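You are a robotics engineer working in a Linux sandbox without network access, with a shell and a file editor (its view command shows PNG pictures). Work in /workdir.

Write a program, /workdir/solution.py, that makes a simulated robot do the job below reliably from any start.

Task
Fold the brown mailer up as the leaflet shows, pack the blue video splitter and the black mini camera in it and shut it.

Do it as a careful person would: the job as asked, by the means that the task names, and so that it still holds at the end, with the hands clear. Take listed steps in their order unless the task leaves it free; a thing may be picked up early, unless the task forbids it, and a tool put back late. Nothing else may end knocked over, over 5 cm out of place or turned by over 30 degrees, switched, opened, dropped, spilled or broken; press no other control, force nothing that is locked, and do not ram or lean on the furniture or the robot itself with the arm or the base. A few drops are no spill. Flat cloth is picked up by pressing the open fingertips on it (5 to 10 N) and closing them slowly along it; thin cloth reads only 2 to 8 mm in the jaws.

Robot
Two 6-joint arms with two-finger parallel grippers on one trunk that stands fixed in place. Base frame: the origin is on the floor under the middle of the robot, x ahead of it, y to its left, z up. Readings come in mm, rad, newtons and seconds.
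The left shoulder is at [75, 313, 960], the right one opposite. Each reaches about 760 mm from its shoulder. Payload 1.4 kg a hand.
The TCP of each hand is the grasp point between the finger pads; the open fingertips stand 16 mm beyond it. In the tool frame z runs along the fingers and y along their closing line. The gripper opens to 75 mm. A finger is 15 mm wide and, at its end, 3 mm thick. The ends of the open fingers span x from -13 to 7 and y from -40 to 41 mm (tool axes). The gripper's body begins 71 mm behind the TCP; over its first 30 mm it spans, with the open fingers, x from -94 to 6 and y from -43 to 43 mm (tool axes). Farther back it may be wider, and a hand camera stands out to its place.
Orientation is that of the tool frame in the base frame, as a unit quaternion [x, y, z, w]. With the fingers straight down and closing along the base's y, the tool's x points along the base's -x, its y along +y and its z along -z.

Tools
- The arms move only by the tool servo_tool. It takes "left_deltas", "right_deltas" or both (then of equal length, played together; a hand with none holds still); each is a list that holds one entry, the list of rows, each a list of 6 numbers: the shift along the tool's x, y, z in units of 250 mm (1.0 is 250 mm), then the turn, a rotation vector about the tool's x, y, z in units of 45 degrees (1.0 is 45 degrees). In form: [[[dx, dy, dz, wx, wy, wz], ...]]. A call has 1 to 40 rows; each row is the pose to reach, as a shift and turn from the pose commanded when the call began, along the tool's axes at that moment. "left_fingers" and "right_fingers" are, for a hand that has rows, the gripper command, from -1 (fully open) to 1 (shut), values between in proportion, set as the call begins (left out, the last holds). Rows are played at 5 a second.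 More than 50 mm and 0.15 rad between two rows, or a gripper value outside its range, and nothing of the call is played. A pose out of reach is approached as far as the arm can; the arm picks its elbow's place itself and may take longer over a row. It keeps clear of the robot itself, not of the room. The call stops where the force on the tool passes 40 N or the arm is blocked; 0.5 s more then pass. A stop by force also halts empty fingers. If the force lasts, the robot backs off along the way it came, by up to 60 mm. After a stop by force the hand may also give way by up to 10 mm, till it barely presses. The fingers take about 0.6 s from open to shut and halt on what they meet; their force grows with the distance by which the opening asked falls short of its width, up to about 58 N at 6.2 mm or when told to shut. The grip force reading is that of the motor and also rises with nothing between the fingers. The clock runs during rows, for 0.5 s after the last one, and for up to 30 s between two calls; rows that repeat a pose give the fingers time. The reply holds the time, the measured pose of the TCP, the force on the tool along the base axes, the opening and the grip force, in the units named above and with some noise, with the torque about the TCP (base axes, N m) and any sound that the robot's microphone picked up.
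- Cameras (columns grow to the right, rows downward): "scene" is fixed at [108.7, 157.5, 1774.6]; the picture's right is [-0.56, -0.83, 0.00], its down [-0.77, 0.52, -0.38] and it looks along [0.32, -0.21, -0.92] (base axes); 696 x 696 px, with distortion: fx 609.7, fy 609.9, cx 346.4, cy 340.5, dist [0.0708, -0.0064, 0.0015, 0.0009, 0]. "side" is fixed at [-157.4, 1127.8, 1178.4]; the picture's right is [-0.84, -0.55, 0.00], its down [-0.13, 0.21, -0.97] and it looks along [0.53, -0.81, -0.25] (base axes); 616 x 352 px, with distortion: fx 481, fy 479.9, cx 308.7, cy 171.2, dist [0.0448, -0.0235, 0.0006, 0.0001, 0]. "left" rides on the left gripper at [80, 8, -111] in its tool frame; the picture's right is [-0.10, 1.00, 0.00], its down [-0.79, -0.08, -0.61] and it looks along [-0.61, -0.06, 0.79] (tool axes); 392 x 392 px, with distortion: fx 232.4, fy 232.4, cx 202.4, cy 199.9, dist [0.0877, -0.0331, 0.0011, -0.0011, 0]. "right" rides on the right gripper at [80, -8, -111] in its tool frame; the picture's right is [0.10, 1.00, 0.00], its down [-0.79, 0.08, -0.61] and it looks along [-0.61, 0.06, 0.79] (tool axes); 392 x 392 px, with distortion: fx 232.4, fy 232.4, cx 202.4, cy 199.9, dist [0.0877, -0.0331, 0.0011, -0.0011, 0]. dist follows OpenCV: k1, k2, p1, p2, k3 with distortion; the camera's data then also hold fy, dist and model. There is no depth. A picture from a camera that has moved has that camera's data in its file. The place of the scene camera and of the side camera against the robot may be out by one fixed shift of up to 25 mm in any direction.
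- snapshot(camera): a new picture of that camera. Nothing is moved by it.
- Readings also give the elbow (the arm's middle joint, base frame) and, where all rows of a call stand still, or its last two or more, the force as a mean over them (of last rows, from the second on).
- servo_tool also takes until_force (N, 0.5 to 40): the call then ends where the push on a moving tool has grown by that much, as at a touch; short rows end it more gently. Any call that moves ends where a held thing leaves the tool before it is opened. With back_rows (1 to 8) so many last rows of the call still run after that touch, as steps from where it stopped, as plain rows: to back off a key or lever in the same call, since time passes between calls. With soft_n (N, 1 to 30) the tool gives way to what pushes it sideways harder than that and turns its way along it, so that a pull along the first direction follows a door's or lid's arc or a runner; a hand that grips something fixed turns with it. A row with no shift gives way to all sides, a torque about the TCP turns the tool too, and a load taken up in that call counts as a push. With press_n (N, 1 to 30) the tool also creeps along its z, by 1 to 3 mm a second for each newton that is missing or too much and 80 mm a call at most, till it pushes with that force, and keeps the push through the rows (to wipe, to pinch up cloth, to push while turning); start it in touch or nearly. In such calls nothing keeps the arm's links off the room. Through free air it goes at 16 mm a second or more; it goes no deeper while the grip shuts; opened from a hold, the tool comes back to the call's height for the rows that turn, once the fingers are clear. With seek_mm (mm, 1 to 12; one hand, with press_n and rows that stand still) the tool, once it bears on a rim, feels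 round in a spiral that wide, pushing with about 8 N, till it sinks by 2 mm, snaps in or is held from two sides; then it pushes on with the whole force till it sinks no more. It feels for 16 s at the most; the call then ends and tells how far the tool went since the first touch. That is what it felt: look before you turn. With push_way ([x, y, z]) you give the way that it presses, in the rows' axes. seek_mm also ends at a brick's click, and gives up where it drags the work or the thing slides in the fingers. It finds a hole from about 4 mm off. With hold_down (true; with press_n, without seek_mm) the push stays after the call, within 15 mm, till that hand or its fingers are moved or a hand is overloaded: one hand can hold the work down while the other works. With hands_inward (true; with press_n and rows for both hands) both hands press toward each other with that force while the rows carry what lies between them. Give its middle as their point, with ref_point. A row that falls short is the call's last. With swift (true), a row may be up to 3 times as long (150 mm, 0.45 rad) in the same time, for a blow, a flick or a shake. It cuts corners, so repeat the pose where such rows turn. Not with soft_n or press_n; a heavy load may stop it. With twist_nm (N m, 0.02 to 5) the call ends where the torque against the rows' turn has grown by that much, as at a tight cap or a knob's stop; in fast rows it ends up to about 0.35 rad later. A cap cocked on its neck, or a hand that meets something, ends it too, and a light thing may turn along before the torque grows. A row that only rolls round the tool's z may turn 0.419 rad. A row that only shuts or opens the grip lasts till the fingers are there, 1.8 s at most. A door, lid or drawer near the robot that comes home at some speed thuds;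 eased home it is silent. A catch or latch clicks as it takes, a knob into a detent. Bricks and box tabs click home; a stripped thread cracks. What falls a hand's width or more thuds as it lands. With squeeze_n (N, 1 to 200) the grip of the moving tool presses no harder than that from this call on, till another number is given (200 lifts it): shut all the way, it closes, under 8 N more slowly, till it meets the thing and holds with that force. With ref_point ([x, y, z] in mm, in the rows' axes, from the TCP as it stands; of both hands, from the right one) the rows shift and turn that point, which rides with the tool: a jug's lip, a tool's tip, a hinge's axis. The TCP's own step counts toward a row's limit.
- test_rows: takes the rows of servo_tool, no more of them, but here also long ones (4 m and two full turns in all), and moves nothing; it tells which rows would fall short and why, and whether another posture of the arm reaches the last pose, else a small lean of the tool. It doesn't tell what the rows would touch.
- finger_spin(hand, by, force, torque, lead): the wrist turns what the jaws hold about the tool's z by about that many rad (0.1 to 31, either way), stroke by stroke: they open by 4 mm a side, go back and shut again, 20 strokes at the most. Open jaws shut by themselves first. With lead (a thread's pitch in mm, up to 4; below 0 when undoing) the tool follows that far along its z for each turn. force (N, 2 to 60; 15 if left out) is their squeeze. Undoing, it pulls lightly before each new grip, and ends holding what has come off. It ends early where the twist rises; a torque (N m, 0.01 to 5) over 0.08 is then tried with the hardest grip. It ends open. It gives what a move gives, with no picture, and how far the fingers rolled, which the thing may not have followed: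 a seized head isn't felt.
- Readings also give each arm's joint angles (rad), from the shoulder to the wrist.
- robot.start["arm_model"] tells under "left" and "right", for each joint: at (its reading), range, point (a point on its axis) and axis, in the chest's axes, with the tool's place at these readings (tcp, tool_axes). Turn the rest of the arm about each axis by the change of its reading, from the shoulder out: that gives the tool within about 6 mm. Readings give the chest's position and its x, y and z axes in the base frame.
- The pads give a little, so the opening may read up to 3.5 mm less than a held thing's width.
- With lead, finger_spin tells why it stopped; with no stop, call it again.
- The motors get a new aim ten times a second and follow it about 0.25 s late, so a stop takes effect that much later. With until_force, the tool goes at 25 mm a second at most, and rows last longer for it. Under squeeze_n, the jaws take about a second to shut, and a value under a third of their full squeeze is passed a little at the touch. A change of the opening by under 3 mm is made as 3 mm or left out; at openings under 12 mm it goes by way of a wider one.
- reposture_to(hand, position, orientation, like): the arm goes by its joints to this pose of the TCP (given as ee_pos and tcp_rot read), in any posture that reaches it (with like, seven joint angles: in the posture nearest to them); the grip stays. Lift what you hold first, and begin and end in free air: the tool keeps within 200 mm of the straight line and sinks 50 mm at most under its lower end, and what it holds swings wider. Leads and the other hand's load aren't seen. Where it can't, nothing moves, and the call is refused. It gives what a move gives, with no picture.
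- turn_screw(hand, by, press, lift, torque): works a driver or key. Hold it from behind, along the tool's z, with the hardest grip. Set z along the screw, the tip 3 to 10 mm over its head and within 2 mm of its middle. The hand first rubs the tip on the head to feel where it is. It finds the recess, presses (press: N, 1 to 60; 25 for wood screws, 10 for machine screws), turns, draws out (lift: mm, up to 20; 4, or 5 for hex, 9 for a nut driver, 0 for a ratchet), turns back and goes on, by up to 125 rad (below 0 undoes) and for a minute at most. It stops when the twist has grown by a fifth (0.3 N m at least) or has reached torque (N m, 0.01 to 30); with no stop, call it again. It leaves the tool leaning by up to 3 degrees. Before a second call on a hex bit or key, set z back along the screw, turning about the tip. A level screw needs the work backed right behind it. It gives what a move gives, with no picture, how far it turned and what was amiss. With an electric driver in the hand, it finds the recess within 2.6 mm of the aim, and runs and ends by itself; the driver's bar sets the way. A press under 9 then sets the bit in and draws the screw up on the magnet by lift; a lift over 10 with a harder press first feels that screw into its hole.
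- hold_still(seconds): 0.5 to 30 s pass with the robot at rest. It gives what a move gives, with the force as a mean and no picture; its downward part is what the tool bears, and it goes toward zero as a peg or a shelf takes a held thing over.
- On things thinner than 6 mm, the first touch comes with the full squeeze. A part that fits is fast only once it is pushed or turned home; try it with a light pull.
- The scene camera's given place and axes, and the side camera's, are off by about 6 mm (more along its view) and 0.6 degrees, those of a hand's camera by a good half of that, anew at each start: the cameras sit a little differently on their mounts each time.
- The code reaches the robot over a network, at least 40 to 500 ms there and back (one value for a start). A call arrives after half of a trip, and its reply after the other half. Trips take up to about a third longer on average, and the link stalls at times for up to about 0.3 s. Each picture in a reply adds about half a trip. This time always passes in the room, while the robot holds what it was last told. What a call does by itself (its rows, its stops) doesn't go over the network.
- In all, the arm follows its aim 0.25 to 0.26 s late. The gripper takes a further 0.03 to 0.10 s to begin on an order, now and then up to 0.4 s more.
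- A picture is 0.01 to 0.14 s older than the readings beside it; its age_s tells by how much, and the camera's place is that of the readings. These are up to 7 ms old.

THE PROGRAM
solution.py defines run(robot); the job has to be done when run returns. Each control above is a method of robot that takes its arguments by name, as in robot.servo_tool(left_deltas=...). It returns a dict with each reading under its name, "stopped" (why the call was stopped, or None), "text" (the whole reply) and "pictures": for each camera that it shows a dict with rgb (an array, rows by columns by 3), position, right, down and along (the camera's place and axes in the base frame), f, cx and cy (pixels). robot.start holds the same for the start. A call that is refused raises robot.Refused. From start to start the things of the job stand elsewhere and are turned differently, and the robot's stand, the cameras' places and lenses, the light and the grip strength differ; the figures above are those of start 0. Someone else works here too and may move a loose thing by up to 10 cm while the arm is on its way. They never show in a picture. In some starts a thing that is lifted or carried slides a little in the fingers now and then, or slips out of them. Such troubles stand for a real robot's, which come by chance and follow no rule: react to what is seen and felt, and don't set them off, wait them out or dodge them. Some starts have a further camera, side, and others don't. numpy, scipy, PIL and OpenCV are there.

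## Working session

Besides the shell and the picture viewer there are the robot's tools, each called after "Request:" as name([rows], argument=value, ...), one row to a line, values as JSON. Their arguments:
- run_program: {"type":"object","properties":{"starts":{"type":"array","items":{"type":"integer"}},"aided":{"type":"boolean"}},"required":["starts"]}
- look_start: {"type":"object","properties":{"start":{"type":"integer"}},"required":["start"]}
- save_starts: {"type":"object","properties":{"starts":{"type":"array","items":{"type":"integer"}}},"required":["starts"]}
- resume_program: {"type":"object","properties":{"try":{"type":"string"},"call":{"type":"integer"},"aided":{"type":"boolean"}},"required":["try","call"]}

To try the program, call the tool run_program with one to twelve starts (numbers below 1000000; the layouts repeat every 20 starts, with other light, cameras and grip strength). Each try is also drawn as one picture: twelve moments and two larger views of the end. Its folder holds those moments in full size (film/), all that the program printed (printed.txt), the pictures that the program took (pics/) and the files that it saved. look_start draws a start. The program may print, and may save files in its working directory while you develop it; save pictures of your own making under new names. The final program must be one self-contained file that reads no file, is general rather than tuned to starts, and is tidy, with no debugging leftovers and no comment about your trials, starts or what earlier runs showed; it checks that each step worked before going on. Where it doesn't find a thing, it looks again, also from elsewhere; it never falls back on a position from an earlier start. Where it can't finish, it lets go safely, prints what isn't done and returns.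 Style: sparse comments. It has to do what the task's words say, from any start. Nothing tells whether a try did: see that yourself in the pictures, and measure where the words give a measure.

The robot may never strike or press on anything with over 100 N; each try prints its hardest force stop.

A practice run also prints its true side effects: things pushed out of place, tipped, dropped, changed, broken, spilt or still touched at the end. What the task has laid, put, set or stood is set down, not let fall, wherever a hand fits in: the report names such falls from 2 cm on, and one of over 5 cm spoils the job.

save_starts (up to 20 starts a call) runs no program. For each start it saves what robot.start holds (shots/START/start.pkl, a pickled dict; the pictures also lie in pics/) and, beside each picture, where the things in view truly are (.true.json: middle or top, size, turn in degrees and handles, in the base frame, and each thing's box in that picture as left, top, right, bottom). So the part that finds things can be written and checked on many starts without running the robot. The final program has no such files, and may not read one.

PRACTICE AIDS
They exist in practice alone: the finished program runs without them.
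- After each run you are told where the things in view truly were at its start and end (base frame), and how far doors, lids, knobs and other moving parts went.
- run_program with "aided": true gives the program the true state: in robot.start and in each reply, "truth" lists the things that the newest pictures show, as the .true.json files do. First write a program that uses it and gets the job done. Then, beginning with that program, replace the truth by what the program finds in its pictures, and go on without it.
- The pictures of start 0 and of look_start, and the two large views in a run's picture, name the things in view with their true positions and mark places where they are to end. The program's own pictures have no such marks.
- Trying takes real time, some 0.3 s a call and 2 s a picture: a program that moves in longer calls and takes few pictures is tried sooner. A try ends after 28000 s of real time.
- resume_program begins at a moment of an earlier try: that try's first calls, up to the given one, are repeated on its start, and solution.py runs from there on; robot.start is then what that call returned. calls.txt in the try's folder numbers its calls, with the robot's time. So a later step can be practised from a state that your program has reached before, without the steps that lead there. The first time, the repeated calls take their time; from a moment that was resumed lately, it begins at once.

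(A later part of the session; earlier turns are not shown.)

View /tmp/a.png

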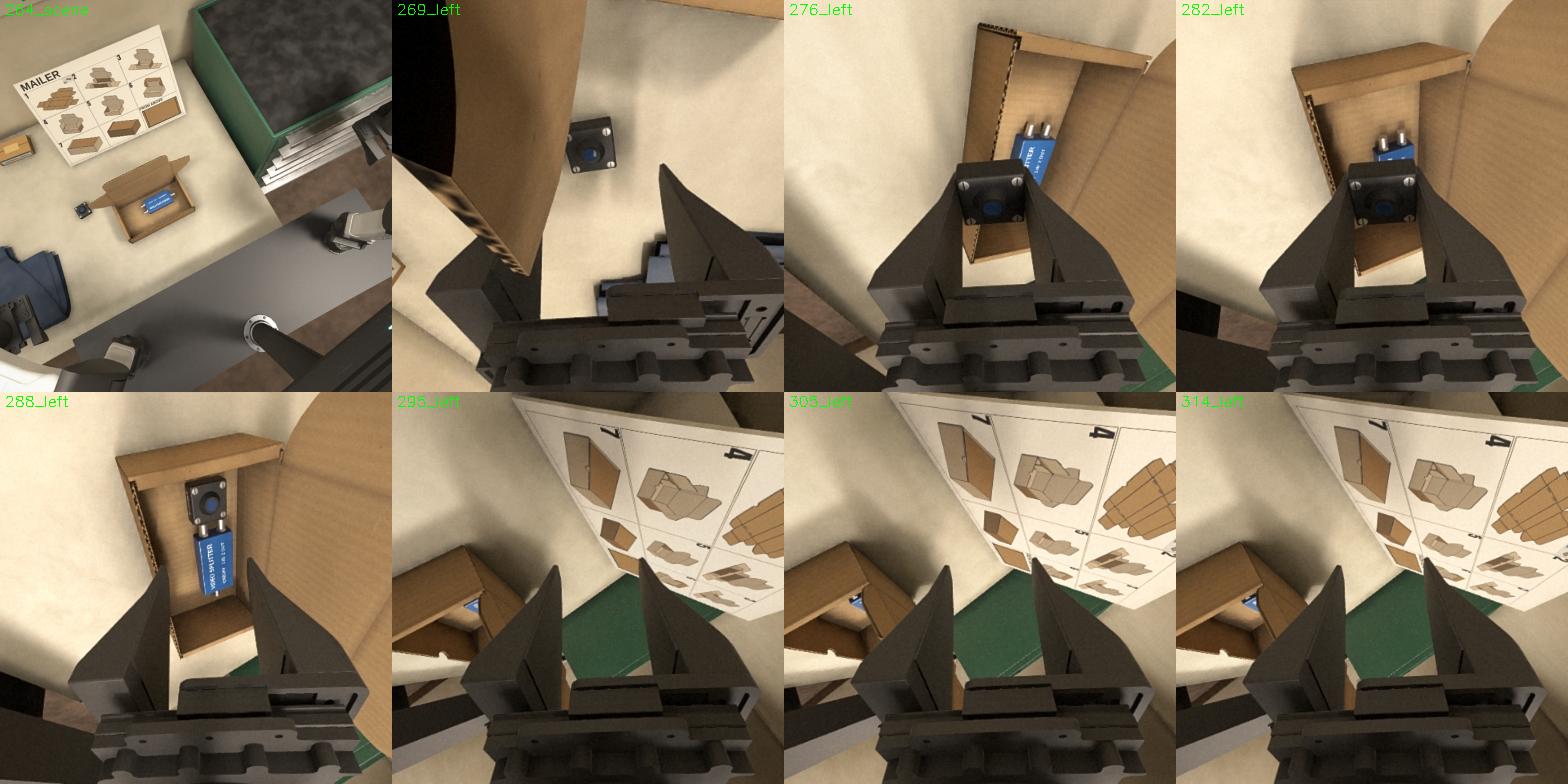

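View /tmp/b.png

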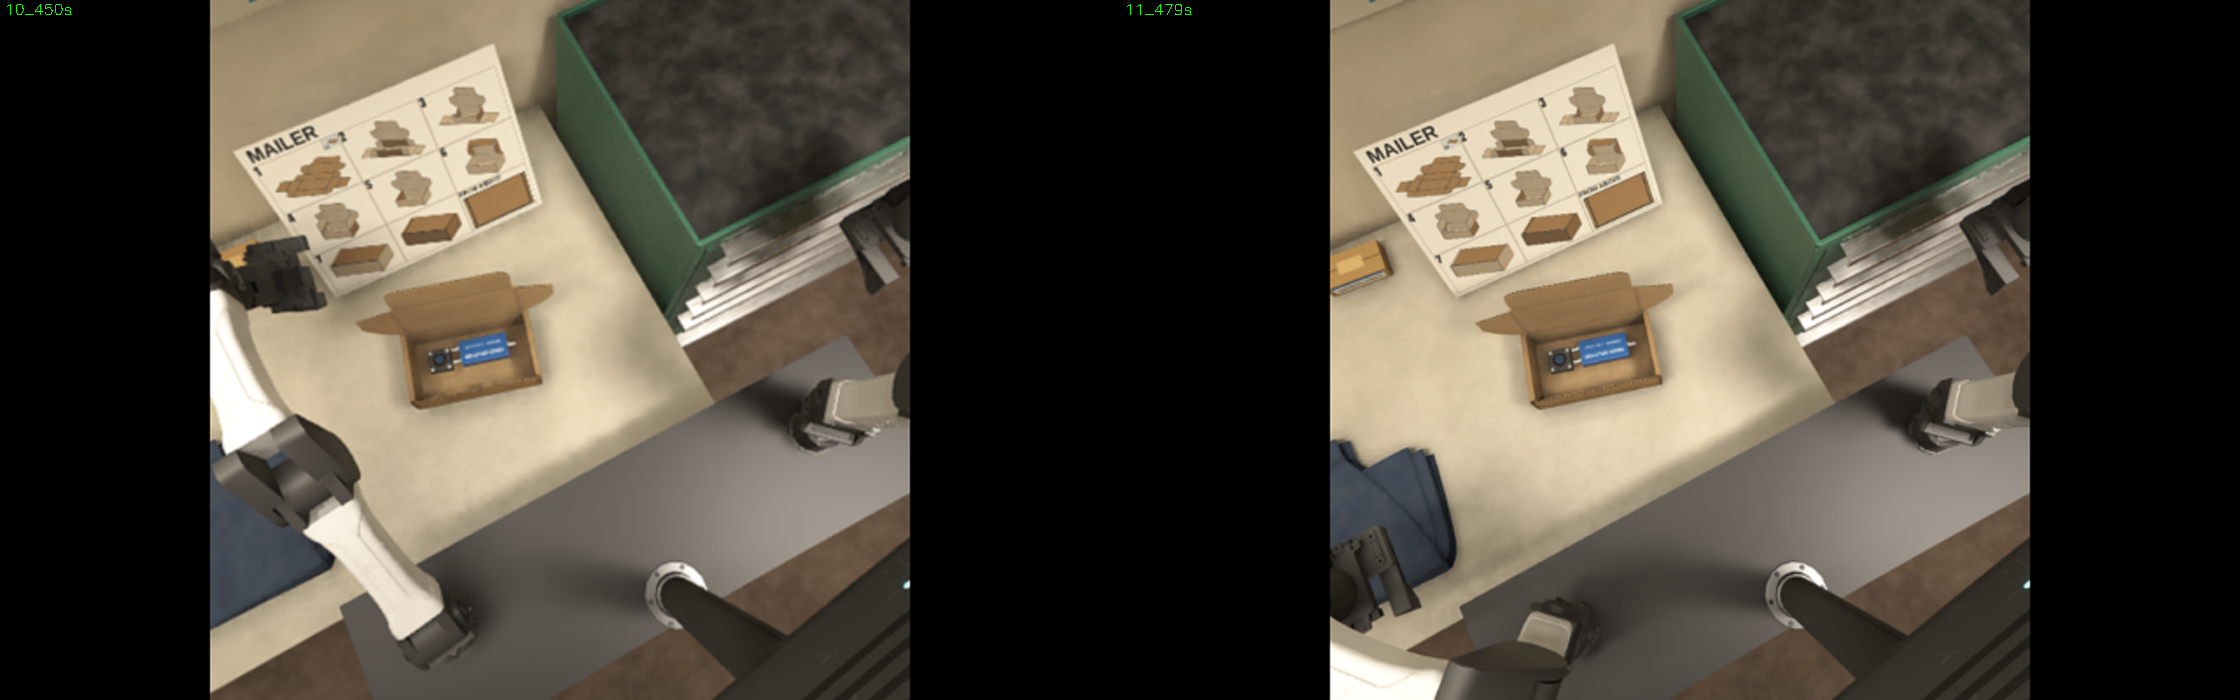

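```bash
cd /workdir; cat dev/p5_pack.py; cat dev/p7_job.py
```

```text
# ---------------------------------------------------------------- packing

Thing = namedtuple('Thing', 'name hand size berth pitch spots')
SPLITTER = Thing('the video splitter', 'right', (83, 44, 20), 26, 35, ((228, 170), (245, 180), (260, 195), (250, 220)))
CAMERA = Thing('the mini camera', 'left', (40, 40, 16), -61, 20, ((-222, 125), (-228, 150), (-245, 130), (-245, 175)))
CUBE = np.array(np.meshgrid(*[(-.5, .5)] * 3)).reshape(3, -1).T


def blobs(view, seeds):
    """Each seed grown to where its colour is halfway to that of its surroundings: hull, colour, and its contrast."""
    square = lambda n: np.ones((n, n), np.uint8)
    seeds = cv2.morphologyEx(cv2.morphologyEx(seeds.astype(np.uint8), cv2.MORPH_CLOSE, square(3)), cv2.MORPH_OPEN, square(3))
    count, label, stats, _ = cv2.connectedComponentsWithStats(seeds)
    for k in range(1, count):
        if 60 < stats[k, 4] < 20000:
            seed = (label == k).astype(np.uint8)
            near = cv2.dilate(seed, square(9))
            colour, around = np.median(view.rgb[seed > 0], 0), np.median(view.rgb[cv2.dilate(near, square(7)) > near], 0)
            share = (view.rgb - around) @ (colour - around) / (np.sum((colour - around) ** 2) + 1)
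            shadow = view.warm > np.log((np.r_[colour[0], around[0]] + 8) / (np.r_[colour[2], around[2]] + 8)).max() + .12
            grown = cv2.morphologyEx(((share > .5) & ~shadow).astype(np.uint8) * near, cv2.MORPH_OPEN, square(3)) | seed
            contour = max(cv2.findContours(grown, cv2.RETR_EXTERNAL, cv2.CHAIN_APPROX_NONE)[0], key=cv2.contourArea)
            hull = cv2.convexHull(contour).astype(np.float32)
            if cv2.contourArea(contour) > .6 * cv2.contourArea(hull):
                yield hull + .6 * np.sign(hull - hull.mean(0)), colour, around.mean() / (colour.mean() + 1)


def find(view, eye, axes, thing, floor):
    """Fit, place and turn of each blob that could be the thing."""
    size, z = np.array(thing.size), floor + thing.size[2] / 2
    top = view.rgb.max(2)
    if thing is SPLITTER:
        seeds = [view.warm < level for level in (-.55, -.3, -.05)]
    else:
        seeds = [(top < level * np.percentile(top, 85)) & (view.warm < .5) for level in (.25, .29, .34, .4, .48, .56)]
    outline = lambda x: cv2.convexHull(view.project(CUBE * size @ rz(x[2]).T + (x[0], x[1], z), eye, axes).astype(np.float32))
    for hull, colour, contrast in (blob for seed in seeds for blob in blobs(view, seed)):
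        area, moments = cv2.contourArea(hull), cv2.moments(hull)
        x, y, _ = view.ground(vec(moments['m10'], moments['m01']) / moments['m00'], z, eye, axes)
        if not (265 < x < 780 and abs(y) < 520 and .45 < area / cv2.contourArea(outline((x, y, 0))) < 1.7):
            continue
        blue = colour[2] > 1.3 * colour[0] + 4
        if blue != (thing is SPLITTER) or not blue and contrast < 1.6:
            continue

        def misfit(pose):
            shape = outline(pose)
            both = min(cv2.intersectConvexConvex(shape, hull)[0], area, cv2.contourArea(shape))
            return 1 - both / (area + cv2.contourArea(shape) - both)
        guess = min((vec(x, y, a) for a in range(0, 180, 10)), key=misfit)
        fit = minimize(misfit, guess, method='Nelder-Mead',
                       options={'initial_simplex': guess + np.eye(4, 3) * 4, 'xatol': .2, 'fatol': .002})
        yield 1 - fit.fun, fit.x


def grasp(azimuth, pitch=0, roll=0):
    """Hand orientation with its camera toward this azimuth, leaning that way by pitch and sideways by roll."""
    return rz(azimuth + 180) @ rx(roll) @ ry(-pitch) @ DOWN


HAND = vec(*((x, y * s, z, r) for s in (-1, 1) for x, y, z, r in (
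    (7, 40, -25, 3), (-42, 44, -45, 3), (0, 42, -60, 3), (-65, 44, -70, 3), (0, 44, -95, 8), (-44, 44, -95, 8), (-88, 44, -95, 8),
    (-40, 14, -135, 18), (0, 8, -130, 14), (25, 8, -135, 12))), (0, 0, -95, 8), (50, 0, -135, 12), (72, 0, -135, 16), (97, 0, -135, 22))
OPEN_BOX = vec(((-110, -61, 0), (110, 61, 72)), ((-158, 52, 70), (158, 68, 185)), ((-95, 52, 185), (95, 68, 247)))


def distance(points, boxes):
    return np.linalg.norm(np.maximum(0, np.maximum(boxes[:, :1] - points, points - boxes[:, 1:])), axis=2).min(0)


class Packer(Folder):
    folded = False

    def room(self, h, tip, R):
        """Least distance of the arm from the furniture and the mailer, or its shortfall in reach, in mm."""
        q, margin = ik(h, tip, R)
        (_, _, elbow, knuckle, wrist, _), axes = fk(h, q)[2:]
        points = np.r_[tip + HAND[:, :3] @ R.T, [wrist, wrist + 62 * SIGN[h] * axes[4]], np.linspace(knuckle, elbow, 6)]
        solid = vec(((-300, -900, 0), (163, 900, 855)), ((325, -2000, 0), (900, self.edge - 12, 962)), ((0, -900, 0), (900, 900, 725)))
        gap = distance(points, solid)
        if self.folded:
            gap = np.minimum(gap, distance(self.local(points), OPEN_BOX))
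        q = q - self.arm[h].offset
        joints = min(200 * np.r_[q - LOW, HIGH - q].min() - 10, 100 * (q[2] - .55) + 200 * min(margin, 0))
        return min((gap - np.r_[HAND[:, 3], 35, 38, [42] * 6]).min(), joints)

    def route(self, h, tip, R, jaws=None):
        """Takes a hand to this pose, straight or by way of a point beside the mailer."""
        self.unpark(h)
        start, s = self.arm[h].aim[:2], SIDE[h]

        def least(way):
            return min(self.room(h, *between(a, b, k)) for a, b in zip([start] + way, way) for k in np.linspace(.08, 1, 12))
        ways = [[(tip, R)]] + [[self.world((u * s, v, z), stance(h, yaw, 10))[:2], (tip, R)]
                               for z in (125, 270) for u, v in ((235, -10), (245, 60), (200, -30)) for yaw in (40, 0, 80)]
        enough = min(self.room(h, tip, R) - 3, 12)
        way = next((way for way in ways if least(way) > enough), None) or max(ways, key=least)
        self.body.move({h: [(*pose, NONE) for pose in way]}, None if jaws is None else {h: jaws}, rest=1)
        self.arm[h].anchor()

    def park(self, *hands):
        for h in hands:
            if not self.parked(h):
                if self.aim(h)[0][2] < 95:
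                    self.go({h: [(self.aim(h)[0] - 45 * self.aim(h)[1][:, 2] + 20 * Z, self.aim(h)[1])]})
                self.route(h, READY[h], DOWN, 75)
                self.body.move({h: [(PARK[h], DOWN, NONE)]}, rest=1)

    def take_wall(self, h):
        self.route(h, *self.world(*self.side_pose(h, 55))[:2], 45)
        self.check(h)
        self.go({h: [self.side_pose(h, 35), self.side_pose(h)]}, step=20)
        self.pinch(h, 5)

    def slide(self, h, off):
        """Draws the folded mailer by a side wall to this far beside its station; False if it is there already."""
        goal = self.station() + (10, off * SIGN[h], 0)
        if not self.folded or abs(self.belief.x[1] - goal[1]) < 55:
            return False
        self.park(OTHER[h])
        self.take_wall(h)
        self.belief.x[POSE] = goal
        self.go({h: [self.side_pose(h)]}, step=20, rest=2)
        self.go({}, {h: 35}, rest=1)
        self.go({h: [self.side_pose(h, 55)]})
        self.park(h)
        self.see('scene', 110, 25)
        return True

    def spot(self, name, thing, boxed=False):
        """Where a new picture shows the thing, on the table or in the mailer; None if it does not."""
        view = View(self.body.look(name))
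        q = self.arm[name].q if name in HANDS else None
        found = find(view, *self.belief.camera(view, name, q, self.belief.x), thing, TABLE + CARD * boxed)
        inside = lambda place: (np.abs(self.local(vec(*place[:2], TABLE))[:2]) < (95, 55)).all()
        found = [(fit, place) for fit, place in found if (fit > .6 and inside(place) if boxed else fit > .78) and place[1] > self.edge - 15]
        return max(found, key=lambda f: f[0])[1] if found else None

    def locate(self, thing):
        h = thing.hand
        self.park(*HANDS)
        place = self.spot('scene', thing)
        if place is None and self.slide(OTHER[h], 110):
            place = self.spot('scene', thing)
        for u, v, z, front in ((220, 60, 270, 20), (215, -50, 220, 5), (230, -130, 200, 0), (120, -60, 270, 10)):
            if place is None:
                self.route(h, *self.world((u * SIDE[h], v, z), stance(h, 0, front))[:2], 75)
                place = self.spot(h, thing)
        if place is None:
            raise Failed('find ' + thing.name)
        return place

    def grip_pose(self, place, R, jaws):
        z = 1.5 + jaws / 2 * abs(R[2, 1]) + 7 * abs(R[2, 0])
        return vec(place[0], place[1], TABLE + z) + (7 * R[:, 2] + 3 * R[:, 0]) * (1, 1, 0)

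    def choose_grip(self, thing, place, least=5):
        """The squarest, most upright grasp that has room: its cost, azimuth, pitch, roll and jaw width."""
        h, best = thing.hand, (np.inf,)
        for skew, pitch, roll in product((0, 14, -14, 28, -28), range(least, 46, 5), (0, 6, -6, 12, -12)):
            cost, jaws = pitch + 2.5 * abs(roll) + 1.5 * abs(skew), 64 if roll and abs(skew) < 20 else 75
            if cost < best[0] and (thing is SPLITTER or not roll):
                for azimuth in place[2] + skew + np.arange(0, 360, 180 if thing is SPLITTER else 90):
                    R = grasp(azimuth, pitch, roll)
                    room = min(self.room(h, self.grip_pose(place, R, jaws) - back * R[:, 2], R) for back in (0, 65))
                    best = min(best, (cost + 4 * max(16 - room, 0) + 10 * max(8 - room, 0), azimuth, pitch, roll, jaws))
        return best

    def drag(self, thing, place, haven):
        """Draws a thing that no grasp has room for toward a better place, with the fingertips on its top."""
        h, top = thing.hand, vec(place[0], place[1], TABLE + thing.size[2] + 2)
        far = np.linalg.norm((haven - top)[:2])
        way = (haven - top) * (1, 1, 0) / (far + .1)
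        end = top + way * min(far, 100)
        room = lambda R: min(16, *(self.room(h, p, R) for p in (top + 45 * Z, top, end)))
        R = max((grasp(azimuth, pitch) for pitch in range(10, 46, 5) for azimuth in range(0, 360, 20)), key=room)
        if room(R) < -5:
            raise Failed('reach ' + thing.name)
        self.route(h, top + 45 * Z, R, 0)
        self.body.move({h: [(top + 8 * Z, R, NONE, 15), (top, R, -3 * Z, 4), (end, R, way - 3 * Z, 8)]}, rest=1)
        self.body.move({h: [(end + 4 * Z, R, NONE), (end + 45 * Z, R, NONE, 15)]})

    def pick(self, thing, place, haven, least=5):
        """Takes the thing from the table, and notes where it sits in the hand."""
        h, period = thing.hand, 180 if thing is SPLITTER else 90
        for _ in range(4):
            cost, azimuth, pitch, roll, jaws = self.choose_grip(thing, place, least)
            if cost > 90:
                if abs(self.local(vec(*place[:2], TABLE))[0]) > 175 or not self.slide(OTHER[h], 110):
                    self.drag(thing, place, haven)
                return False
            R = grasp(azimuth, pitch, roll)
            self.route(h, self.grip_pose(place, R, jaws) - 65 * R[:, 2], R, jaws)
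            seen = self.spot(h, thing)
            if seen is None:
                return False
            turn, place, off = (seen[2] - place[2] + period / 2) % period - period / 2, seen, np.linalg.norm((seen - place)[:2])
            R = grasp(azimuth + turn, pitch, roll)
            tip = self.grip_pose(place, R, jaws)
            if off < 25 and abs(turn) < 12 and self.room(h, tip, R) > 0:
                break
        else:
            return False
        self.body.move({h: [(tip - 35 * R[:, 2], R, NONE, 15), (tip - 6 * R[:, 2], R, NONE, 10), (tip, R, -Z, 4)]}, rest=2)
        self.body.move({h: [(self.grip_pose(place, R, thing.size[1]), R, -Z)]}, {h: 0}, rest=3)
        self.pitch, self.held = pitch, self.arm[h].R.T @ (vec(place[0], place[1], TABLE) - self.arm[h].tip) * (1, 0, 1)
        gripped = self.holds(h) and abs(self.arm[h].width - thing.size[1]) < 7
        if not gripped:
            self.go({}, {h: 75}, rest=2)
        self.body.move({h: [(tip + 8 * Z - 12 * R[:, 2], R, NONE, 10), (tip - 65 * R[:, 2], R, NONE)]}, step=25)
        return self.holds(h)

    def put(self, h, foot, O, clear):
        """Sets the held thing down with its foot at this place of the mailer's frame; False if it was lost on the way."""
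        tip = foot - O @ self.held + 22 * abs(O[2, 1]) * Z
        above = lambda z: (tip + z * (Z - 1.3 * abs(O[2, 1]) * V), O)
        self.route(h, *self.world(*above(clear))[:2])
        if self.holds(h) and foot[2]:
            self.check(h)
            self.go({h: [above(clear - 8)]})
        if self.holds(h):
            self.go({h: [above(16), (*above(2), NONE, 6), (tip, O, -3 * Z)]}, step=16, rest=2)
        placed = self.holds(h)
        if placed:
            self.go({h: [above(3)]}, {h: self.arm[h].width + 11}, rest=3)
        self.go({h: [(*above(max(30, self.aim(h)[0][2] - tip[2])), NONE, 12), above(clear + 11)]}, step=25, rest=1)
        return placed

    def set_aside(self, h, spot, turn):
        turn = self.belief.frame()[1].T @ rz(turn)
        return self.put(h, self.local(vec(*spot[:2], TABLE)), turn @ stance(h, 25) @ ry(-self.pitch), 45)

    def clear_way(self, thing):
        """Moves a thing to where the blank neither sweeps over it nor, once folded, hides it."""
        h, goal, long = thing.hand, self.station(), thing is SPLITTER
        low = np.abs(PLACE[:, 1]) < 128
        swept = np.concatenate([PLACE[low | (k == 0), :2] @ rz(a)[:2, :2].T + (x, y)
                                for k, (x, y, a) in enumerate(np.linspace(self.belief.x[POSE], goal + (10, 0, 0), 6))])
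        free = lambda p: min(np.linalg.norm(swept - (p + rz(p[2]) @ (d * long, 0, 0))[:2], axis=1).min() for d in (-36, 0, 36))
        spots = [vec(goal[0] + v, goal[1] - u, 25 * SIDE[h]) for u, v in thing.spots]
        spot = next((p for p in spots if free(p) > 48), max(spots, key=free))
        if not self.holds(h):
            place = self.locate(thing)
            if free(spot) < 32 or free(place) > min(36, free(spot) - 10) and (long or np.linalg.norm((place - spot)[:2]) < 70):
                return True
            _, _, pitch, roll, _ = self.choose_grip(thing, spot)
            if not self.pick(thing, place, spot, min(pitch + abs(roll), 40)):
                return False
        self.set_aside(h, spot, goal[2])
        return False

    def pack(self, thing):
        h = thing.hand
        if not self.holds(h):
            self.park(*HANDS)
            if self.spot('scene', thing, True) is not None:
                return True
            if not self.pick(thing, self.locate(thing), self.world((225 * SIDE[h], 130, 0), DOWN)[0]):
                return False
        if self.pitch > thing.pitch:
            self.set_aside(h, self.world((215 * SIDE[h], 0, 0), DOWN)[0], self.belief.x[2])
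            return False
        self.put(h, vec(thing.berth, 18, CARD), rx(22) @ stance(h, 90, 0, self.pitch), 104)
        done = self.spot(h, thing, True) is not None
        self.park(h)
        return done


class Job(Closer):
    def steps(self):
        """What is achieved, how, the hands that draw back after an upset, and the number of tries."""
        return [('find the mailer', self.survey, HANDS, 2),
                ('move ' + CAMERA.name + ' clear', lambda: self.clear_way(CAMERA), ['left'], 7),
                ('move ' + SPLITTER.name + ' clear', lambda: self.clear_way(SPLITTER), ['right'], 7),
                ('fold the right back ear', lambda: self.back_ear('right'), HANDS, 5),
                ('fold the left back ear', lambda: self.back_ear('left'), HANDS, 5),
                ('raise the back wall', self.square_up, HANDS, 3),
                ('raise the front wall', self.front_wall, ['left'], 5),
                ('fold the front ears', self.front_ears, HANDS, 1),
                ('hold the back wall upright', self.hold_back_wall, HANDS, 3),
                ('lock the side walls', self.side_walls, HANDS, 1),
                ('pack ' + SPLITTER.name, lambda: self.pack(SPLITTER), HANDS, 8),
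                ('leave the mailer within reach', lambda: not self.slide('right', 0), HANDS, 4),
                ('pack ' + CAMERA.name, lambda: self.pack(CAMERA), HANDS, 8),
                ('leave the mailer within reach', lambda: not self.slide('left', 0), HANDS, 4),
                ('fold the wings', self.crease_wings, HANDS, 3),
                ('fold the flap', self.crease_flap, HANDS, 3),
                ('tuck the wings in', self.tuck_wings, HANDS, 5),
                ('shut the lid', self.shut, HANDS, 7)]

    def let_go(self):
        self.back_off(*HANDS)
        for h in HANDS:
            if self.holds(h):
                self.set_aside(h, self.world((230 * SIDE[h], 125 * (not self.folded), 0), DOWN)[0], self.belief.x[2])
        self.park(*HANDS)

    def work(self):
        steps = self.steps()
        try:
            while steps:
                what, step, hands, tries = steps[0]
                self.insist(what, step, *hands, tries=tries)
                steps.pop(0)
            print('The mailer is packed and shut.')
        except (Failed, self.body.robot.Refused) as error:
            print(f'Stopped at: {error}. Not done:', ', '.join(dict.fromkeys(step[0] for step in steps)))
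            with suppress(Upset, self.body.robot.Refused):
                self.let_go()


def run(robot):
    Job(robot).work()
```

```bash
cd /workdir; cat dev/p2_eye.py; cat dev/dbg.py; cat dev/m8.py; cat dev/mk.sh dev/fin.sh
```

```text
# ---------------------------------------------------------------- the mailer's shape

U, V, Z = np.eye(3)
CARD = 3.


def blank():
    """Each panel: parent, the way it lies from its crease, and its outline, which begins with that crease."""
    wall = lambda s: [(-105, 59 * s), (105, 59 * s), (105, 127 * s), (-105, 127 * s)]
    corner = [(92, 285), (89.5, 293.5), (84, 300), (75, 303)]
    panels = {'base': (None, V, [(-108.5, -59), (108.5, -59), (108.5, 59), (-108.5, 59)]),
              'front': ('base', -V, wall(-1)), 'back': ('base', V, wall(1)),
              'lid': ('back', V, [(-97, 127), (97, 127), (97, 241.3), (-97, 241.3)]),
              'flap': ('lid', V, [(-92, 241.3), (92, 241.3)] + corner + [(-u, v) for u, v in corner[::-1]])}
    for h, s in (('left', -1), ('right', 1)):
        put = lambda points, t=1: [(u * s, v * t) for u, v in points]
        ear = [(105, 125.5), (105, 62), (155, 62), (159, 66), (159, 110), (133, 124)]
        panels[h + ' front ear'] = ('front', s * U, put(ear, -1))
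        panels[h + ' back ear'] = ('back', s * U, put(ear))
        panels[h + ' wing'] = ('lid', s * U, put([(97, 235), (97, 130), (112, 133), (128, 143), (143, 158.5), (156, 179), (156, 214)]))
        panels[h + ' outer'] = ('base', s * U, put([(108.5, 59.4), (108.5, -59.4), (176.3, -59.4), (176.3, 59.4)]))
        panels[h + ' top'] = (h + ' outer', s * U, put([(176.3, 55), (176.3, -55), (183.1, -55), (183.1, 55)]))
        panels[h + ' inner'] = (h + ' top', s * U, put([(183.1, 55), (183.1, -55), (249.5, -54), (249.5, 54)]))
    return {k: (parent, way, np.array([(u, v, CARD / 2) for u, v in outline])) for k, (parent, way, outline) in panels.items()}


PANELS = blank()
NAMES = list(PANELS)
SLOTS = [np.array([(s * u, t * v, CARD / 2) for u, v in ((99.5, 20), (104, 20), (104, 43), (99.5, 43))])
         for s in (-1, 1) for t in (-1, 1)]


def hinged(folds):
    """Turn and shift of each panel from its place in the flat blank."""
    poses = {}
    for a, (name, (parent, way, outline)) in zip(folds, PANELS.items()):
        R, t = poses[parent] if parent else (np.eye(3), np.zeros(3))
        fold = rx(a * way[1]) if way[1] else ry(-a * way[0])
        poses[name] = R @ fold, t + R @ (outline[0] - fold @ outline[0])
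    return np.array([p[0] for p in poses.values()]), np.array([p[1] for p in poses.values()])


def sides(outline):
    """Start, end and outward normal of each side of a convex outline."""
    a, b = outline, np.roll(outline, -1, 0)
    n = np.cross(b - a, Z) / np.linalg.norm(b - a, axis=1)[:, None]
    return a, b, n * np.sign(((a - outline.mean(0)) * n).sum(1))[:, None]


def inside(outline, points, margin=0.):
    a, _, n = sides(outline)
    return (points @ n.T - (a * n).sum(1)).max(-1) < margin


def marks(gap=5.):
    """Points along all edges: panel, place, outward normal, and the panel that folds there (-1 on a cut edge)."""
    rows = []
    for k, (name, (parent, _, outline)) in enumerate(PANELS.items()):
        for shape, sign in [(outline, 1)] + [(slot, -1) for slot in SLOTS if not parent]:
            for a, b, n in zip(*sides(shape)):
                count = round(np.linalg.norm(b - a) / gap)
                for p in a + (b - a) * (np.arange(count)[:, None] + .5) / max(count, 1):
                    joined = [j for j, other in enumerate(PANELS.values()) if j != k and inside(other[2], p + .5 * n)]
                    if not (name == 'front' and abs(p[0]) < 12 and p[1] < -100):
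                        rows.append((k, p, sign * n, max(k, joined[0]) if joined else -1))
    return [np.array(column) for column in zip(*rows)]


OWNER, PLACE, OUTWARD, CREASE = marks()


# ---------------------------------------------------------------- seeing

class View:
    """A picture and the camera that took it."""

    def __init__(self, picture):
        self.eye = np.array(picture['position'], float)
        self.axes = Rot.from_matrix(np.array([picture[k] for k in ('right', 'down', 'along')]).T).as_matrix()
        self.focal, self.middle = vec(picture['f'], picture.get('fy', picture['f'])), vec(picture['cx'], picture['cy'])
        self.dist = np.array(picture.get('dist', [0] * 5), float)
        self.rgb = cv2.GaussianBlur(picture['rgb'].astype(np.float32), (0, 0), .7)
        self.size = vec(*self.rgb.shape[1::-1])
        self.light = np.log(self.rgb.mean(2) + 8)
        self.warm = np.log((self.rgb[..., 0] + 8) / (self.rgb[..., 2] + 8))
        top = self.rgb.max(2)
        dark = top < (.3 + .25 * np.mean(top > 250)) * np.percentile(top, 92)
        solid = cv2.morphologyEx(dark.astype(np.uint8), cv2.MORPH_OPEN, np.ones((7, 7)))
        self.hidden = cv2.dilate(solid, np.ones((9, 9))).astype(np.float32)
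        self.tone = np.percentile(self.warm[self.hidden == 0], 85)

    def project(self, points, eye=None, axes=None):
        d = (points - (self.eye if eye is None else eye)) @ (self.axes if axes is None else axes)
        depth = np.maximum(d[..., 2], .3 * np.linalg.norm(d, axis=-1))
        x, y = d[..., 0] / depth, d[..., 1] / depth
        k1, k2, p1, p2 = self.dist[:4]
        r = np.minimum(x * x + y * y, 1.8)
        s = 1 + k1 * r + k2 * r * r
        return self.middle + self.focal * np.stack([x * s + 2 * p1 * x * y + p2 * (r + 2 * x * x),
                                                    y * s + p1 * (r + 2 * y * y) + 2 * p2 * x * y], -1)

    def ground(self, pixel, z, eye, axes):
        ray = axes @ np.r_[cv2.undistortPoints(((pixel - self.middle) / self.focal)[None, None], np.eye(3), self.dist).ravel(), 1]
        return eye + ray * (z - eye[2]) / min(ray[2], -.01)

    def sample(self, image, pixels, border=0):
        p = pixels.astype(np.float32)
        return cv2.remap(image, p[..., 0], p[..., 1], cv2.INTER_LINEAR, borderValue=border)

    def table_end(self, eye, axes):
        """The y at which the bright table top ends on the right, or None."""
        x, y = np.meshgrid(np.arange(300, 640, 8.), np.arange(-100, -460, -3.), indexing='ij')
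        pixels = self.project(np.stack([x, y, np.full(x.shape, TABLE)], -1), eye, axes)
        bright = self.sample(self.rgb.mean(2), np.clip(pixels, 0, self.size - 1))
        drop = np.median(bright[:, :-4] - bright[:, 4:], 0) / np.median(bright[:, :10])
        return y[0, 2 + drop.argmax()] if drop.max() > .25 else None

    def fingertip(self, guess):
        x, y = int(guess[0]) - 16, int(guess[1]) - 14
        patch = cv2.resize(self.rgb[y:y + 36, x:x + 33].max(2), None, fx=4, fy=4, interpolation=cv2.INTER_CUBIC)
        mask = (patch < np.percentile(patch, (8, 70)).mean()).astype(np.uint8)
        mask = cv2.morphologyEx(mask, cv2.MORPH_OPEN, cv2.getStructuringElement(cv2.MORPH_ELLIPSE, (13, 13)))
        count, label = cv2.connectedComponents(mask)
        rows, columns = np.nonzero(label == np.bincount(label[-1], minlength=count + 1)[1:].argmax() + 1)
        near = (rows > rows.min(initial=999) + 4) & (rows < rows.min(initial=999) + 16)
        return vec(x + (columns[near].mean() + .5) / 4 - .5, y + rows.min() / 4 - .5) if near.any() else vec(0, 0)

    def edges(self, folds, eye, axes):
        """The marks in sight from eye, in the mailer's frame, and what lies round each."""
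        R, t = hinged(folds)
        face = np.sign(((eye - t) * R[:, :, 2]).sum(1) - CARD / 2)
        flat = PLACE + Z * CARD / 2 * face[OWNER, None]
        points = np.einsum('nij,nj->ni', R[OWNER], flat) + t[OWNER]
        outward = np.einsum('nij,nj->ni', R[OWNER], OUTWARD)
        sight = points - eye
        far = np.linalg.norm(sight, axis=1)
        pixels = self.project(points, eye, axes)
        k = np.flatnonzero((np.abs(np.r_[folds, 90])[CREASE] > 35) & (np.abs((sight * R[OWNER, :, 2]).sum(1)) > .1 * far)
                           & ((pixels > 4) & (pixels < self.size - 5)).all(1))
        covered, backed = np.zeros((2, len(k)), bool)
        rays = np.array([sight[k] + 2.5 * outward[k], sight[k] - 2.5 * outward[k]])
        for j, (_, _, outline) in enumerate(PANELS.values()):
            origin, way = (eye - t[j]) @ R[j], rays @ R[j]
            s = (CARD / 2 - origin[2]) / np.where(np.abs(way[..., 2]) < 1e-6, 1e-6, way[..., 2])
            hit = inside(outline, origin + s[..., None] * way) & (OWNER[k] != j) & (s > 0)
            covered |= hit[1] & (s[1] < 1) | hit[0] & (s[0] < 1 - 8 / far[k])
            backed |= hit[0]
        k, backed = k[~covered], backed[~covered]
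        along = self.project(points[k] + np.cross(R[OWNER[k], :, 2], outward[k]), eye, axes) - pixels[k]
        normal = along[:, ::-1] * (1, -1) / (np.linalg.norm(along, axis=1)[:, None] + 1e-9)
        normal *= np.sign(((self.project(points[k] + outward[k], eye, axes) - pixels[k]) * normal).sum(1))[:, None]
        cut = (CREASE[k] < 0) & ((sight[k] * outward[k]).sum(1) < -.15 * far[k])
        return Edges(k, flat[k], points[k], pixels[k], normal, backed, cut)

    def response(self, edges, span):
        """How much each place along each mark's normal looks like the end of a card face."""
        steps = np.arange(-span - 2, span + 2.1, .5)
        line = edges.pixels[:, None] + steps[:, None] * edges.normal[:, None]
        side = edges.normal[:, None, ::-1] * (1, -1)
        light, warm = (sum(self.sample(image, line + k * side) for k in (-1.2, 0, 1.2)) / 3 for image in (self.light, self.warm))
        dim, pale = light[:, 1:-7] - light[:, 7:-1], warm[:, 1:-7] - warm[:, 7:-1]
        brown = np.clip((np.maximum(warm[:, :-8], warm[:, 1:-7]) - self.tone + .42) / .2, 0, 1)
        value = np.where(edges.cut[:, None], np.maximum(dim, 0) / .5 + pale / .6, np.where(edges.backed[:, None], dim / .25, pale / .3))
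        value = np.maximum(value, -dim / .25 * edges.backed[:, None])
        clear = self.sample(self.hidden, line, 1) < .1
        clear = clear[:, :-8] & clear[:, 8:]
        return steps[4:-4], np.tanh(np.maximum(value, 0)) * brown * clear, clear, brown


Edges = namedtuple('Edges', 'number flat points pixels normal backed cut')
POSE, FOLDS = slice(0, 3), slice(33, 33 + len(NAMES))
ERRORS = {'scene': slice(3, 9), 'left': slice(9, 21), 'right': slice(21, 33)}
SLACK = vec(1.5, 1.5, 1.5, .4, .4, .4)


class Belief:
    """The mailer's place and folds, and the errors of the scene camera and the arms, with their covariance."""

    def __init__(self):
        arm = np.r_[.8, 1.2, 1.5, 2.2, 1.8, 2.5, SLACK]
        self.P = np.diag(np.r_[9, 9, 3, 14, 14, 16, .8, .8, .8, arm, arm, np.full(len(NAMES), .1)] ** 2)
        self.x = np.zeros(len(self.P))
        self.mount = {h: vec(80, 8 * SIGN[h], -111) for h in HANDS}

    def frame(self, x=None):
        x = self.x if x is None else x
        return vec(x[0], x[1], TABLE), rz(x[2])

    def fold(self, name):
        return self.x[FOLDS][NAMES.index(name)]

    def expect(self, folds, doubt=6):
        for name, angle in folds.items():
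            self.reset(FOLDS.start + NAMES.index(name), angle, doubt)

    def reset(self, k, value, doubt):
        self.x[k], self.P[k], self.P[:, k] = value, 0, 0
        self.P[k, k] = np.diag(doubt ** 2) if isinstance(k, slice) else doubt ** 2

    def stir(self, shift, turn):
        self.P[POSE, POSE] += np.diag(vec(shift, shift, turn) ** 2)
        self.P[FOLDS, FOLDS] += np.diag(np.where(np.abs(self.x[FOLDS]) > 5, 1.5, .1))

    def camera(self, view, name, q, x):
        """The camera's place and axes in the base frame."""
        error = x[ERRORS[name]]
        tilt = ex(np.radians(error[-3:]))
        if name == 'scene':
            return view.eye + error[:3], tilt @ view.axes
        tip, R = fk(name, q + np.radians(error[:6]))[:2]
        return tip + error[6:9] + tilt @ R @ (self.mount[name] - TIP), tilt @ R @ fk(name, q)[1].T @ view.axes

    def relative(self, view, name, q, x):
        (origin, turn), (eye, axes) = self.frame(x), self.camera(view, name, q, x)
        return turn.T @ (eye - origin), turn.T @ axes

    def gauge(self, view, h, q, width):
        """Finds where a hand's camera sits from its open fingertips."""
        axes = fk(h, q)[1].T @ view.axes
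        tips = np.array([(6.6, s * (width / 2 + 1.9), 16) for s in (-1, 1)])
        seen = np.array([view.fingertip(p) for p in view.project(tips, self.mount[h], axes)])
        found = least_squares(lambda eye: (view.project(tips, eye, axes) - seen).ravel(), self.mount[h])
        good = np.abs(found.fun).max() < 1 and np.linalg.norm(found.x - self.mount[h]) < 14
        if good:
            self.mount[h] = found.x
        return good

    def match(self, view, name, q, x):
        """Fits the edges from the guess x: the state, its covariance, and which marks were found and which in the open."""
        used = np.r_[POSE, ERRORS[name], FOLDS]
        prior, P = np.linalg.inv(self.P), self.P

        def image(x, edges):
            R, t = hinged(x[FOLDS])
            k = OWNER[edges.number]
            return view.project(np.einsum('nij,nj->ni', R[k], edges.flat) + t[k], *self.relative(view, name, q, x))

        for share in (1, .55, .3, .15, .08):
            edges = view.edges(x[FOLDS], *self.relative(view, name, q, x))
            if len(edges.number) < 12:
                return self.x, self.P, edges.number[:0], edges.number
            J = np.zeros((len(edges.number), len(x)))
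            for k in used:
                J[:, k] = ((image(x + np.eye(len(x))[k] * .01, edges) - edges.pixels) * edges.normal).sum(1) * 100
            doubt = np.clip(np.sqrt(((J @ self.P) * J).sum(1)), 0, 14) * share
            steps, value, clear, _ = view.response(edges, int(2 * doubt.max()) + 3)
            move = np.zeros(len(x))
            for narrow in (1.2, .9, .7, .55, .45):
                width = np.hypot(doubt * narrow, 1.1)
                like = value ** 3 * np.exp(-.5 * ((steps - (J @ move)[:, None]) / width[:, None]) ** 2)
                total = like.sum(1)
                weight = .3 * total / (total + .25) / (1.8 + .15 * width ** 2)
                P = np.linalg.inv(prior + J.T @ (J * weight[:, None]))
                move = P @ (J.T @ (weight * (like * steps).sum(1) / (total + 1e-9)) + prior @ (self.x - x))
            x = x + move
        near = np.abs(steps - (J @ move)[:, None]) <= 1.5
        return x, P, edges.number[(value * near).max(1) > .35], edges.number[(clear & near).any(1)]

    def sweep(self, view, name, q, shift, turn, best=3):
        """The likeliest places of the mailer within this shift and turn of the believed one."""
        edges = view.edges(self.x[FOLDS], *self.relative(view, name, q, self.x))
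        keep = np.flatnonzero(~edges.backed)
        keep = keep[::len(keep) // 130 + 1]
        if len(keep) < 10:
            return []
        eye, axes = self.camera(view, name, q, self.x)
        step = max(shift / 22, 3)
        scale = view.focal[0] / np.linalg.norm(eye - self.frame()[0]) * step
        warm = cv2.GaussianBlur(np.clip(view.warm, view.tone - .4, view.tone), (0, 0), max(scale * .5, 1))
        grid = np.arange(-shift, shift + 1, step)
        shifts = np.stack(np.meshgrid(grid, grid, [0]), -1).reshape(-1, 3)
        guesses = []
        for a in np.arange(-turn, turn + .1, step / 2.5):
            points = edges.points[keep] @ rz(self.x[2] + a).T + self.frame()[0]
            pixels = view.project(points + shifts[:, None], eye, axes)
            c, s = np.cos(np.radians(a)), np.sin(np.radians(a))
            across = edges.normal[keep] @ vec((c, -s), (s, c)) * (scale * .8 + 1)
            step_down = view.sample(warm, pixels - across) - view.sample(warm, pixels + across)
            score = (np.clip(step_down, -.1, .3) * (view.sample(view.hidden, pixels, 1) < .5)).sum(1)
            guesses.append((score.max(), *shifts[score.argmax(), :2], a))
        chosen = []
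        for _, *move in sorted(guesses, reverse=True):
            if all(np.abs((np.array(move) - other) * (1, 1, 2.5)).max() > 2.5 * step for other in chosen):
                chosen.append(np.array(move))
        return [self.x + np.r_[move, np.zeros(len(self.x) - 3)] for move in chosen[:best]]

    def scan(self, view, name, q, panel, angles):
        """The angle of this panel's fold that explains the picture best."""
        x, seat, k, scores = self.x.copy(), self.relative(view, name, q, self.x), NAMES.index(panel), []
        for x[FOLDS.start + k] in angles:
            edges = view.edges(x[FOLDS], *seat)
            _, value, clear, brown = view.response(edges, 2) if len(edges.number) else np.zeros((4, 0, 1))
            score = value.max(1) - (1.35 - brown.max(1) - .15 * edges.backed) * clear.any(1)
            scores.append(score[CREASE[edges.number] != k].sum())
        return angles[np.argmax(scores + 4 * np.exp(-.5 * ((angles - self.fold(panel)) / 12) ** 2))]
import os,time,pickle,sys
np.set_printoptions(precision=0, suppress=True, linewidth=200)
def log(*a):
    with open('log.txt','a') as f: print(*a,file=f)
def startno():
    import re
    return int(re.search(r'start(\d+)',os.getcwd()).group(1))
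def variant(): return startno()//20
REC=[]; T0=time.time(); JOB=[]; CALLS=[0]
def things(r):
    t=r.get('truth',[]); return t['things'] if isinstance(t,dict) else t
def angles(r):
    return ' '.join(sorted(f"{''.join(w[0] for w in t['name'].split()[2:])}={t['now']:.0f}" for t in things(r) if 'mailer' in t['name'] and 'now' in t and (abs(t['now'])>2.5 or t['name'].endswith(' lid'))))+' '+' '.join(f"@{t['centre'][0]:.0f},{t['centre'][1]:.0f},{t['yaw']:.0f}"+(f" tilt {t['tilt']}" if t.get('tilt') else '') for t in things(r) if t['name']=='brown mailer')
def v3(a): return ','.join('%.0f'%x for x in a)
class Spy:
    def __init__(s,r): s.r=r; s.start=r.start; s.Refused=r.Refused
    def __getattr__(s,n):
        f=getattr(s.r,n)
        def g(**k):
            r=f(**k); CALLS[0]+=1
            REC.append(dict(n=CALLS[0],call=n,args={a:b for a,b in k.items() if 'deltas' not in a},r={a:b for a,b in r.items() if a!='pictures'},wall=time.time()-T0,
                 frame=JOB[0].belief.frame() if JOB else None,belief=(JOB[0].belief.x.copy(),JOB[0].belief.P.copy(),dict(JOB[0].belief.mount)) if JOB and n=='snapshot' else None))
            if r.get('text'):
                extra=[l for l in r['text'].split('\n') if l and not l.startswith(('left_','right_','chest','time_s','left joints','right joints','stops so far','picture'))]
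                if extra and n!='snapshot': log('   TEXT',[e[:150] for e in extra])
            return r
        return g
def where():
    f=sys._getframe(2)
    while f.f_code.co_name in('go','move','_m','wait','_w','<lambda>','<dictcomp>','pinch'): f=f.f_back
    return f.f_code.co_name[:10]+':'+str(f.f_lineno-f.f_code.co_firstlineno)
def line(b,hands):
    J=JOB[0]; o=[]
    for h in hands:
        A=b.arm[h]; T=J.belief.frame()[1]; o.append(f"{h[0].upper()} {v3(J.tip(h))} e{v3(T.T@(A.tip-A.aim[0]))} F{v3(T.T@A.force)} w{A.width:.0f}/{b.reply[h+'_grasp_force']:.0f}")
    return f"#{CALLS[0]} {b.reply['time_s']:.0f}s "+' | '.join(o)+' '+angles(b.reply)
_move=Body.move
def _m(self,ways,jaws=None,*a,**k):
    try: _move(self,ways,jaws,*a,**k)
    finally:
        if ways or jaws: log(where(),line(self,[h for h in HANDS if h in ways or h in (jaws or {})]))
Body.move=_m
def _w(self,s):
    self.take(self.robot.hold_still(seconds=s)); log('wait',line(self,[]))
Body.wait=_w
def mark(job,name):
    st=dict(calls=CALLS[0],job={k:v for k,v in job.__dict__.items() if k not in('body','arm','last','belief','staged','work')},belief=dict(job.belief.__dict__),arms={h:dict(a.__dict__) for h,a in job.arm.items()})
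    pickle.dump(st,open(f'state_{name}.pkl','wb')); pickle.dump(REC,open('log.pkl','wb'))
    log('==',name,'call',CALLS[0],'wall %.0f'%(time.time()-T0))
def restore(job,path):
    st=pickle.load(open(path,'rb')); CALLS[0]=st['calls']; job.__dict__.update(st['job']); job.belief.__dict__.update(st['belief'])
    for h,a in st['arms'].items(): job.arm[h].__dict__.update(a)
def short(n): return ''.join(w[0] for w in n.split())
TRUE={'front wall':'front','back wall':'back','tuck flap':'flap','lid':'lid'}
for _h in HANDS: TRUE.update({_h+' front ear':_h+' front ear',_h+' back ear':_h+' back ear',_h+' lid wing':_h+' wing',_h+' outer wall':_h+' outer',_h+' wall top':_h+' top',_h+' inner wall':_h+' inner'})
def true_folds(r): return {TRUE[t['name'][13:]]:t['now'] for t in things(r) if t['name'][13:] in TRUE and 'mailer' in t['name'] and 'now' in t}
KNOWN={}
def ang(j,key): return true_folds(j.body.reply).get(key,float('nan'))
CHEAT=[False]
_see=Worker.see
FITS=[]; _match=Belief.match
def _mt(self,view,name,q,x):
    f=_match(self,view,name,q,x); FITS.append((view,name,q,f)); return f
Belief.match=_mt
def _s(self,name,*a,**k):
    if 'dry' in os.getcwd(): return True
    if CHEAT[0]: self.belief.expect(true_folds(self.body.reply),1.5)
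    x0=self.belief.x.copy(); FITS.clear(); ok=_see(self,name,*a,**k); x=self.belief.x; view,name,q,fit=next((f for f in FITS if f[3][0] is x and ok),None) or max(FITS,key=lambda f:len(f[3][2]))
    log('  see',name,'OK' if ok else 'BAD',len(fit[2]),len(fit[3]),'pose %.1f,%.1f,%.1f'%tuple(x[:3]),'moved %.1f,%.1f,%.1f'%tuple((x-x0)[:3]),' '.join('%s=%.0f'%(short(n),f) for n,f in zip(NAMES,x[FOLDS]) if abs(f)>2.5))
    im=np.clip(view.rgb,0,255).astype(np.uint8); e=view.edges(fit[0][FOLDS],*self.belief.relative(view,name,q,fit[0])); F=set(fit[2]); O=set(fit[3])
    for i,p in zip(e.number,e.pixels): cv2.circle(im,tuple(np.round(p).astype(int)),1,(0,255,0) if i in F else (255,0,0) if i in O else (0,0,255),-1)
    cv2.imwrite(f'fit{CALLS[0]:03d}_{name}.png',im[...,::-1])
    return ok
Worker.see=_s
_meas=Worker.measure
def _me(self,name,panel,*a):
    if 'dry' in os.getcwd(): return self.belief.fold(panel)
    c=CHEAT[0]; CHEAT[0]=False; r=_meas(self,name,panel,*a); CHEAT[0]=c; t=ang(self,panel)
    log('  MEASURE',name,panel,'%.0f true %.0f'%(r,t))
    if c and t==t: self.belief.expect({panel:t},1.5); return t
    return r
Worker.measure=_me
_bo=Worker.back_off
def _b(self,*h): log('  UPSET',h); _bo(self,*h)
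Worker.back_off=_b
CHEAT[0]=False
SHY={0:578,1:478,2:578,3:528,4:528,5:528,6:478,7:528,8:528,9:428,10:578,11:428,12:578,13:428,14:578,15:528,16:528,17:528,18:478,19:528}
DRY='dry' in os.getcwd()
_spot=Packer.spot; _find=find; SC=[]
def find(*a):
    SC[:]=list(_find(*a)); return list(SC)
def _sp(self,name,thing,boxed=False):
    x=None if DRY else _spot(self,name,thing,boxed)
    t=[t for t in things(self.body.robot.start if DRY else REC[-1]['r']) if t['name'].endswith(thing.name[4:])]
    if DRY:
        x=self.__dict__.setdefault('staged',{}).setdefault(thing.name,vec(*t[0]['centre'][:2],t[0]['yaw']))
        return None if boxed and abs(self.local(np.r_[x[:2],740])[0])>95 else x
    log('  SPOT',name,thing.name,'boxed'*boxed,None if x is None else v3(x),' '.join('%.2f'%s for s in sorted((c[0] for c in SC),reverse=True)[:4]),'true',[(v3(t['centre']),t['yaw'],t['tilt']) for t in t],'local',None if x is None else v3(self.local(np.r_[x[:2],740])))
    return x
Packer.spot=_sp
_cg=Packer.choose_grip
def _c(self,thing,place,*a):
    g=_cg(self,thing,place,*a); log('  GRIP cost,az,pitch,roll,jaws',v3(g))
    if DRY: print('   grip',thing.name,v3(place),'->',v3(g))
    return g
Packer.choose_grip=_c
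if DRY:
    Worker.holds=lambda s,h:s.__dict__.get('has')==h
    _pk=Packer.pick
    def _p(s,thing,*a):
        s.has=thing.hand; s.thing=thing.name; return _pk(s,thing,*a)
    Packer.pick=_p
    _put=Packer.put
    def _pt(s,h,foot,O,c):
        R=s.belief.frame()[1]@O; s.staged[s.thing]=np.r_[s.world(foot,DOWN)[0][:2],np.degrees(np.arctan2(R[1,1],R[0,1]))+90]; r=_put(s,h,foot,O,c); s.has=None; return r
    Packer.put=_pt
    Worker.pinch=lambda s,h,least=1:s.go({},{h:0},rest=3)
    View.table_end=lambda *a:SHY[startno()%20]-800
    _mv=Body.move
    def _mm(s,w,j=None,**k):
        _mv(s,w,j,**k); s.clicks+=any(-26.5<a.aim[2][2]<-25.5 for a in s.arm.values())*2
        for h,a in s.arm.items():
            if JOB[0].__dict__.get('has')==h: a.width=42
    Body.move=_mm
STAGES='survey clearC clearS earR earL square front fears hold sides splitter backS camera backC wings flap tuckw shut'.split()
_steps=Job.steps
def _st(job):
    def wrap(name,f):
        def g():
            if name not in job.marked: job.marked.append(name); mark(job,name)
            else: log('  AGAIN',name)
            r=f()
            if name=='survey': log('  EDGE',job.edge,SHY[startno()%20]-786)
            return r
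        return g
    job.marked=[]; out=[(w,wrap(n,f),*r) for n,(w,f,*r) in zip(STAGES,_steps(job))]
    return out[STAGES.index(RESUME[1]) if RESUME and not DRY else 0:STAGES.index(UNTIL)+1]
Job.steps=_st
_lg=Job.let_go
def _l(job): log('FAILED'); mark(job,'fail'); _lg(job)
Job.let_go=_l
RESUME=None
UNTIL='shut'
_ff=Closer.felt_flap
def _f(s):
    r=118 if DRY else _ff(s); log('  felt %.0f'%r); return r
Closer.felt_flap=_f
if DRY:
    _tf=Closer.tuck_flap
    def _t(s): _tf(s); s.dry_lid=89
    Closer.tuck_flap=_t
    def _l2(s,h,p,st):
        if p[1]=='flap': s.belief.expect({'lid':getattr(s,'dry_lid',40)})
        return [s.belief.fold(k) for k in p]
    Worker.choose=_l2
_ch=Worker.choose
def _c2(s,h,p,st):
    r=_ch(s,h,p,st); log('  CHOSE',h,p,v3(r),'true',v3([ang(s,k) for k in p])); return r
Worker.choose=_c2
def run(robot):
    global RESUME
    job=Job(Spy(robot)); JOB.append(job)
    RESUME=eval(open('/workdir/dev/resume.txt').read())[startno()] if robot.start['time_s']>1 else None
    if RESUME and not DRY: restore(job,f'/workdir/runs/{RESUME[0]}_start{startno()}/state_{RESUME[1]}.pkl')
    with suppress(OSError): exec(open("/workdir/dev/tweak.py").read(),{**globals(),"job":job} if "job.work" in open("/workdir/dev/tweak.py").read() else globals())
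    try: job.work()
    finally: mark(job,'end')
#!/bin/sh
# mk.sh [NNN stage]
cd /workdir/dev; sh build.sh p4_fold.py p5_pack.py p6_lid.py p7_job.py dbg.py m8.py
if [ -n "$1" ]; then sed -i "s/^RESUME=None/RESUME=('$1','$2')/" ../solution.py; grep "^== $2 " ../runs/$1_*/log.txt; fi
cd /workdir/dev; sh build.sh p4_fold.py p5_pack.py p6_lid.py p7_job.py
```

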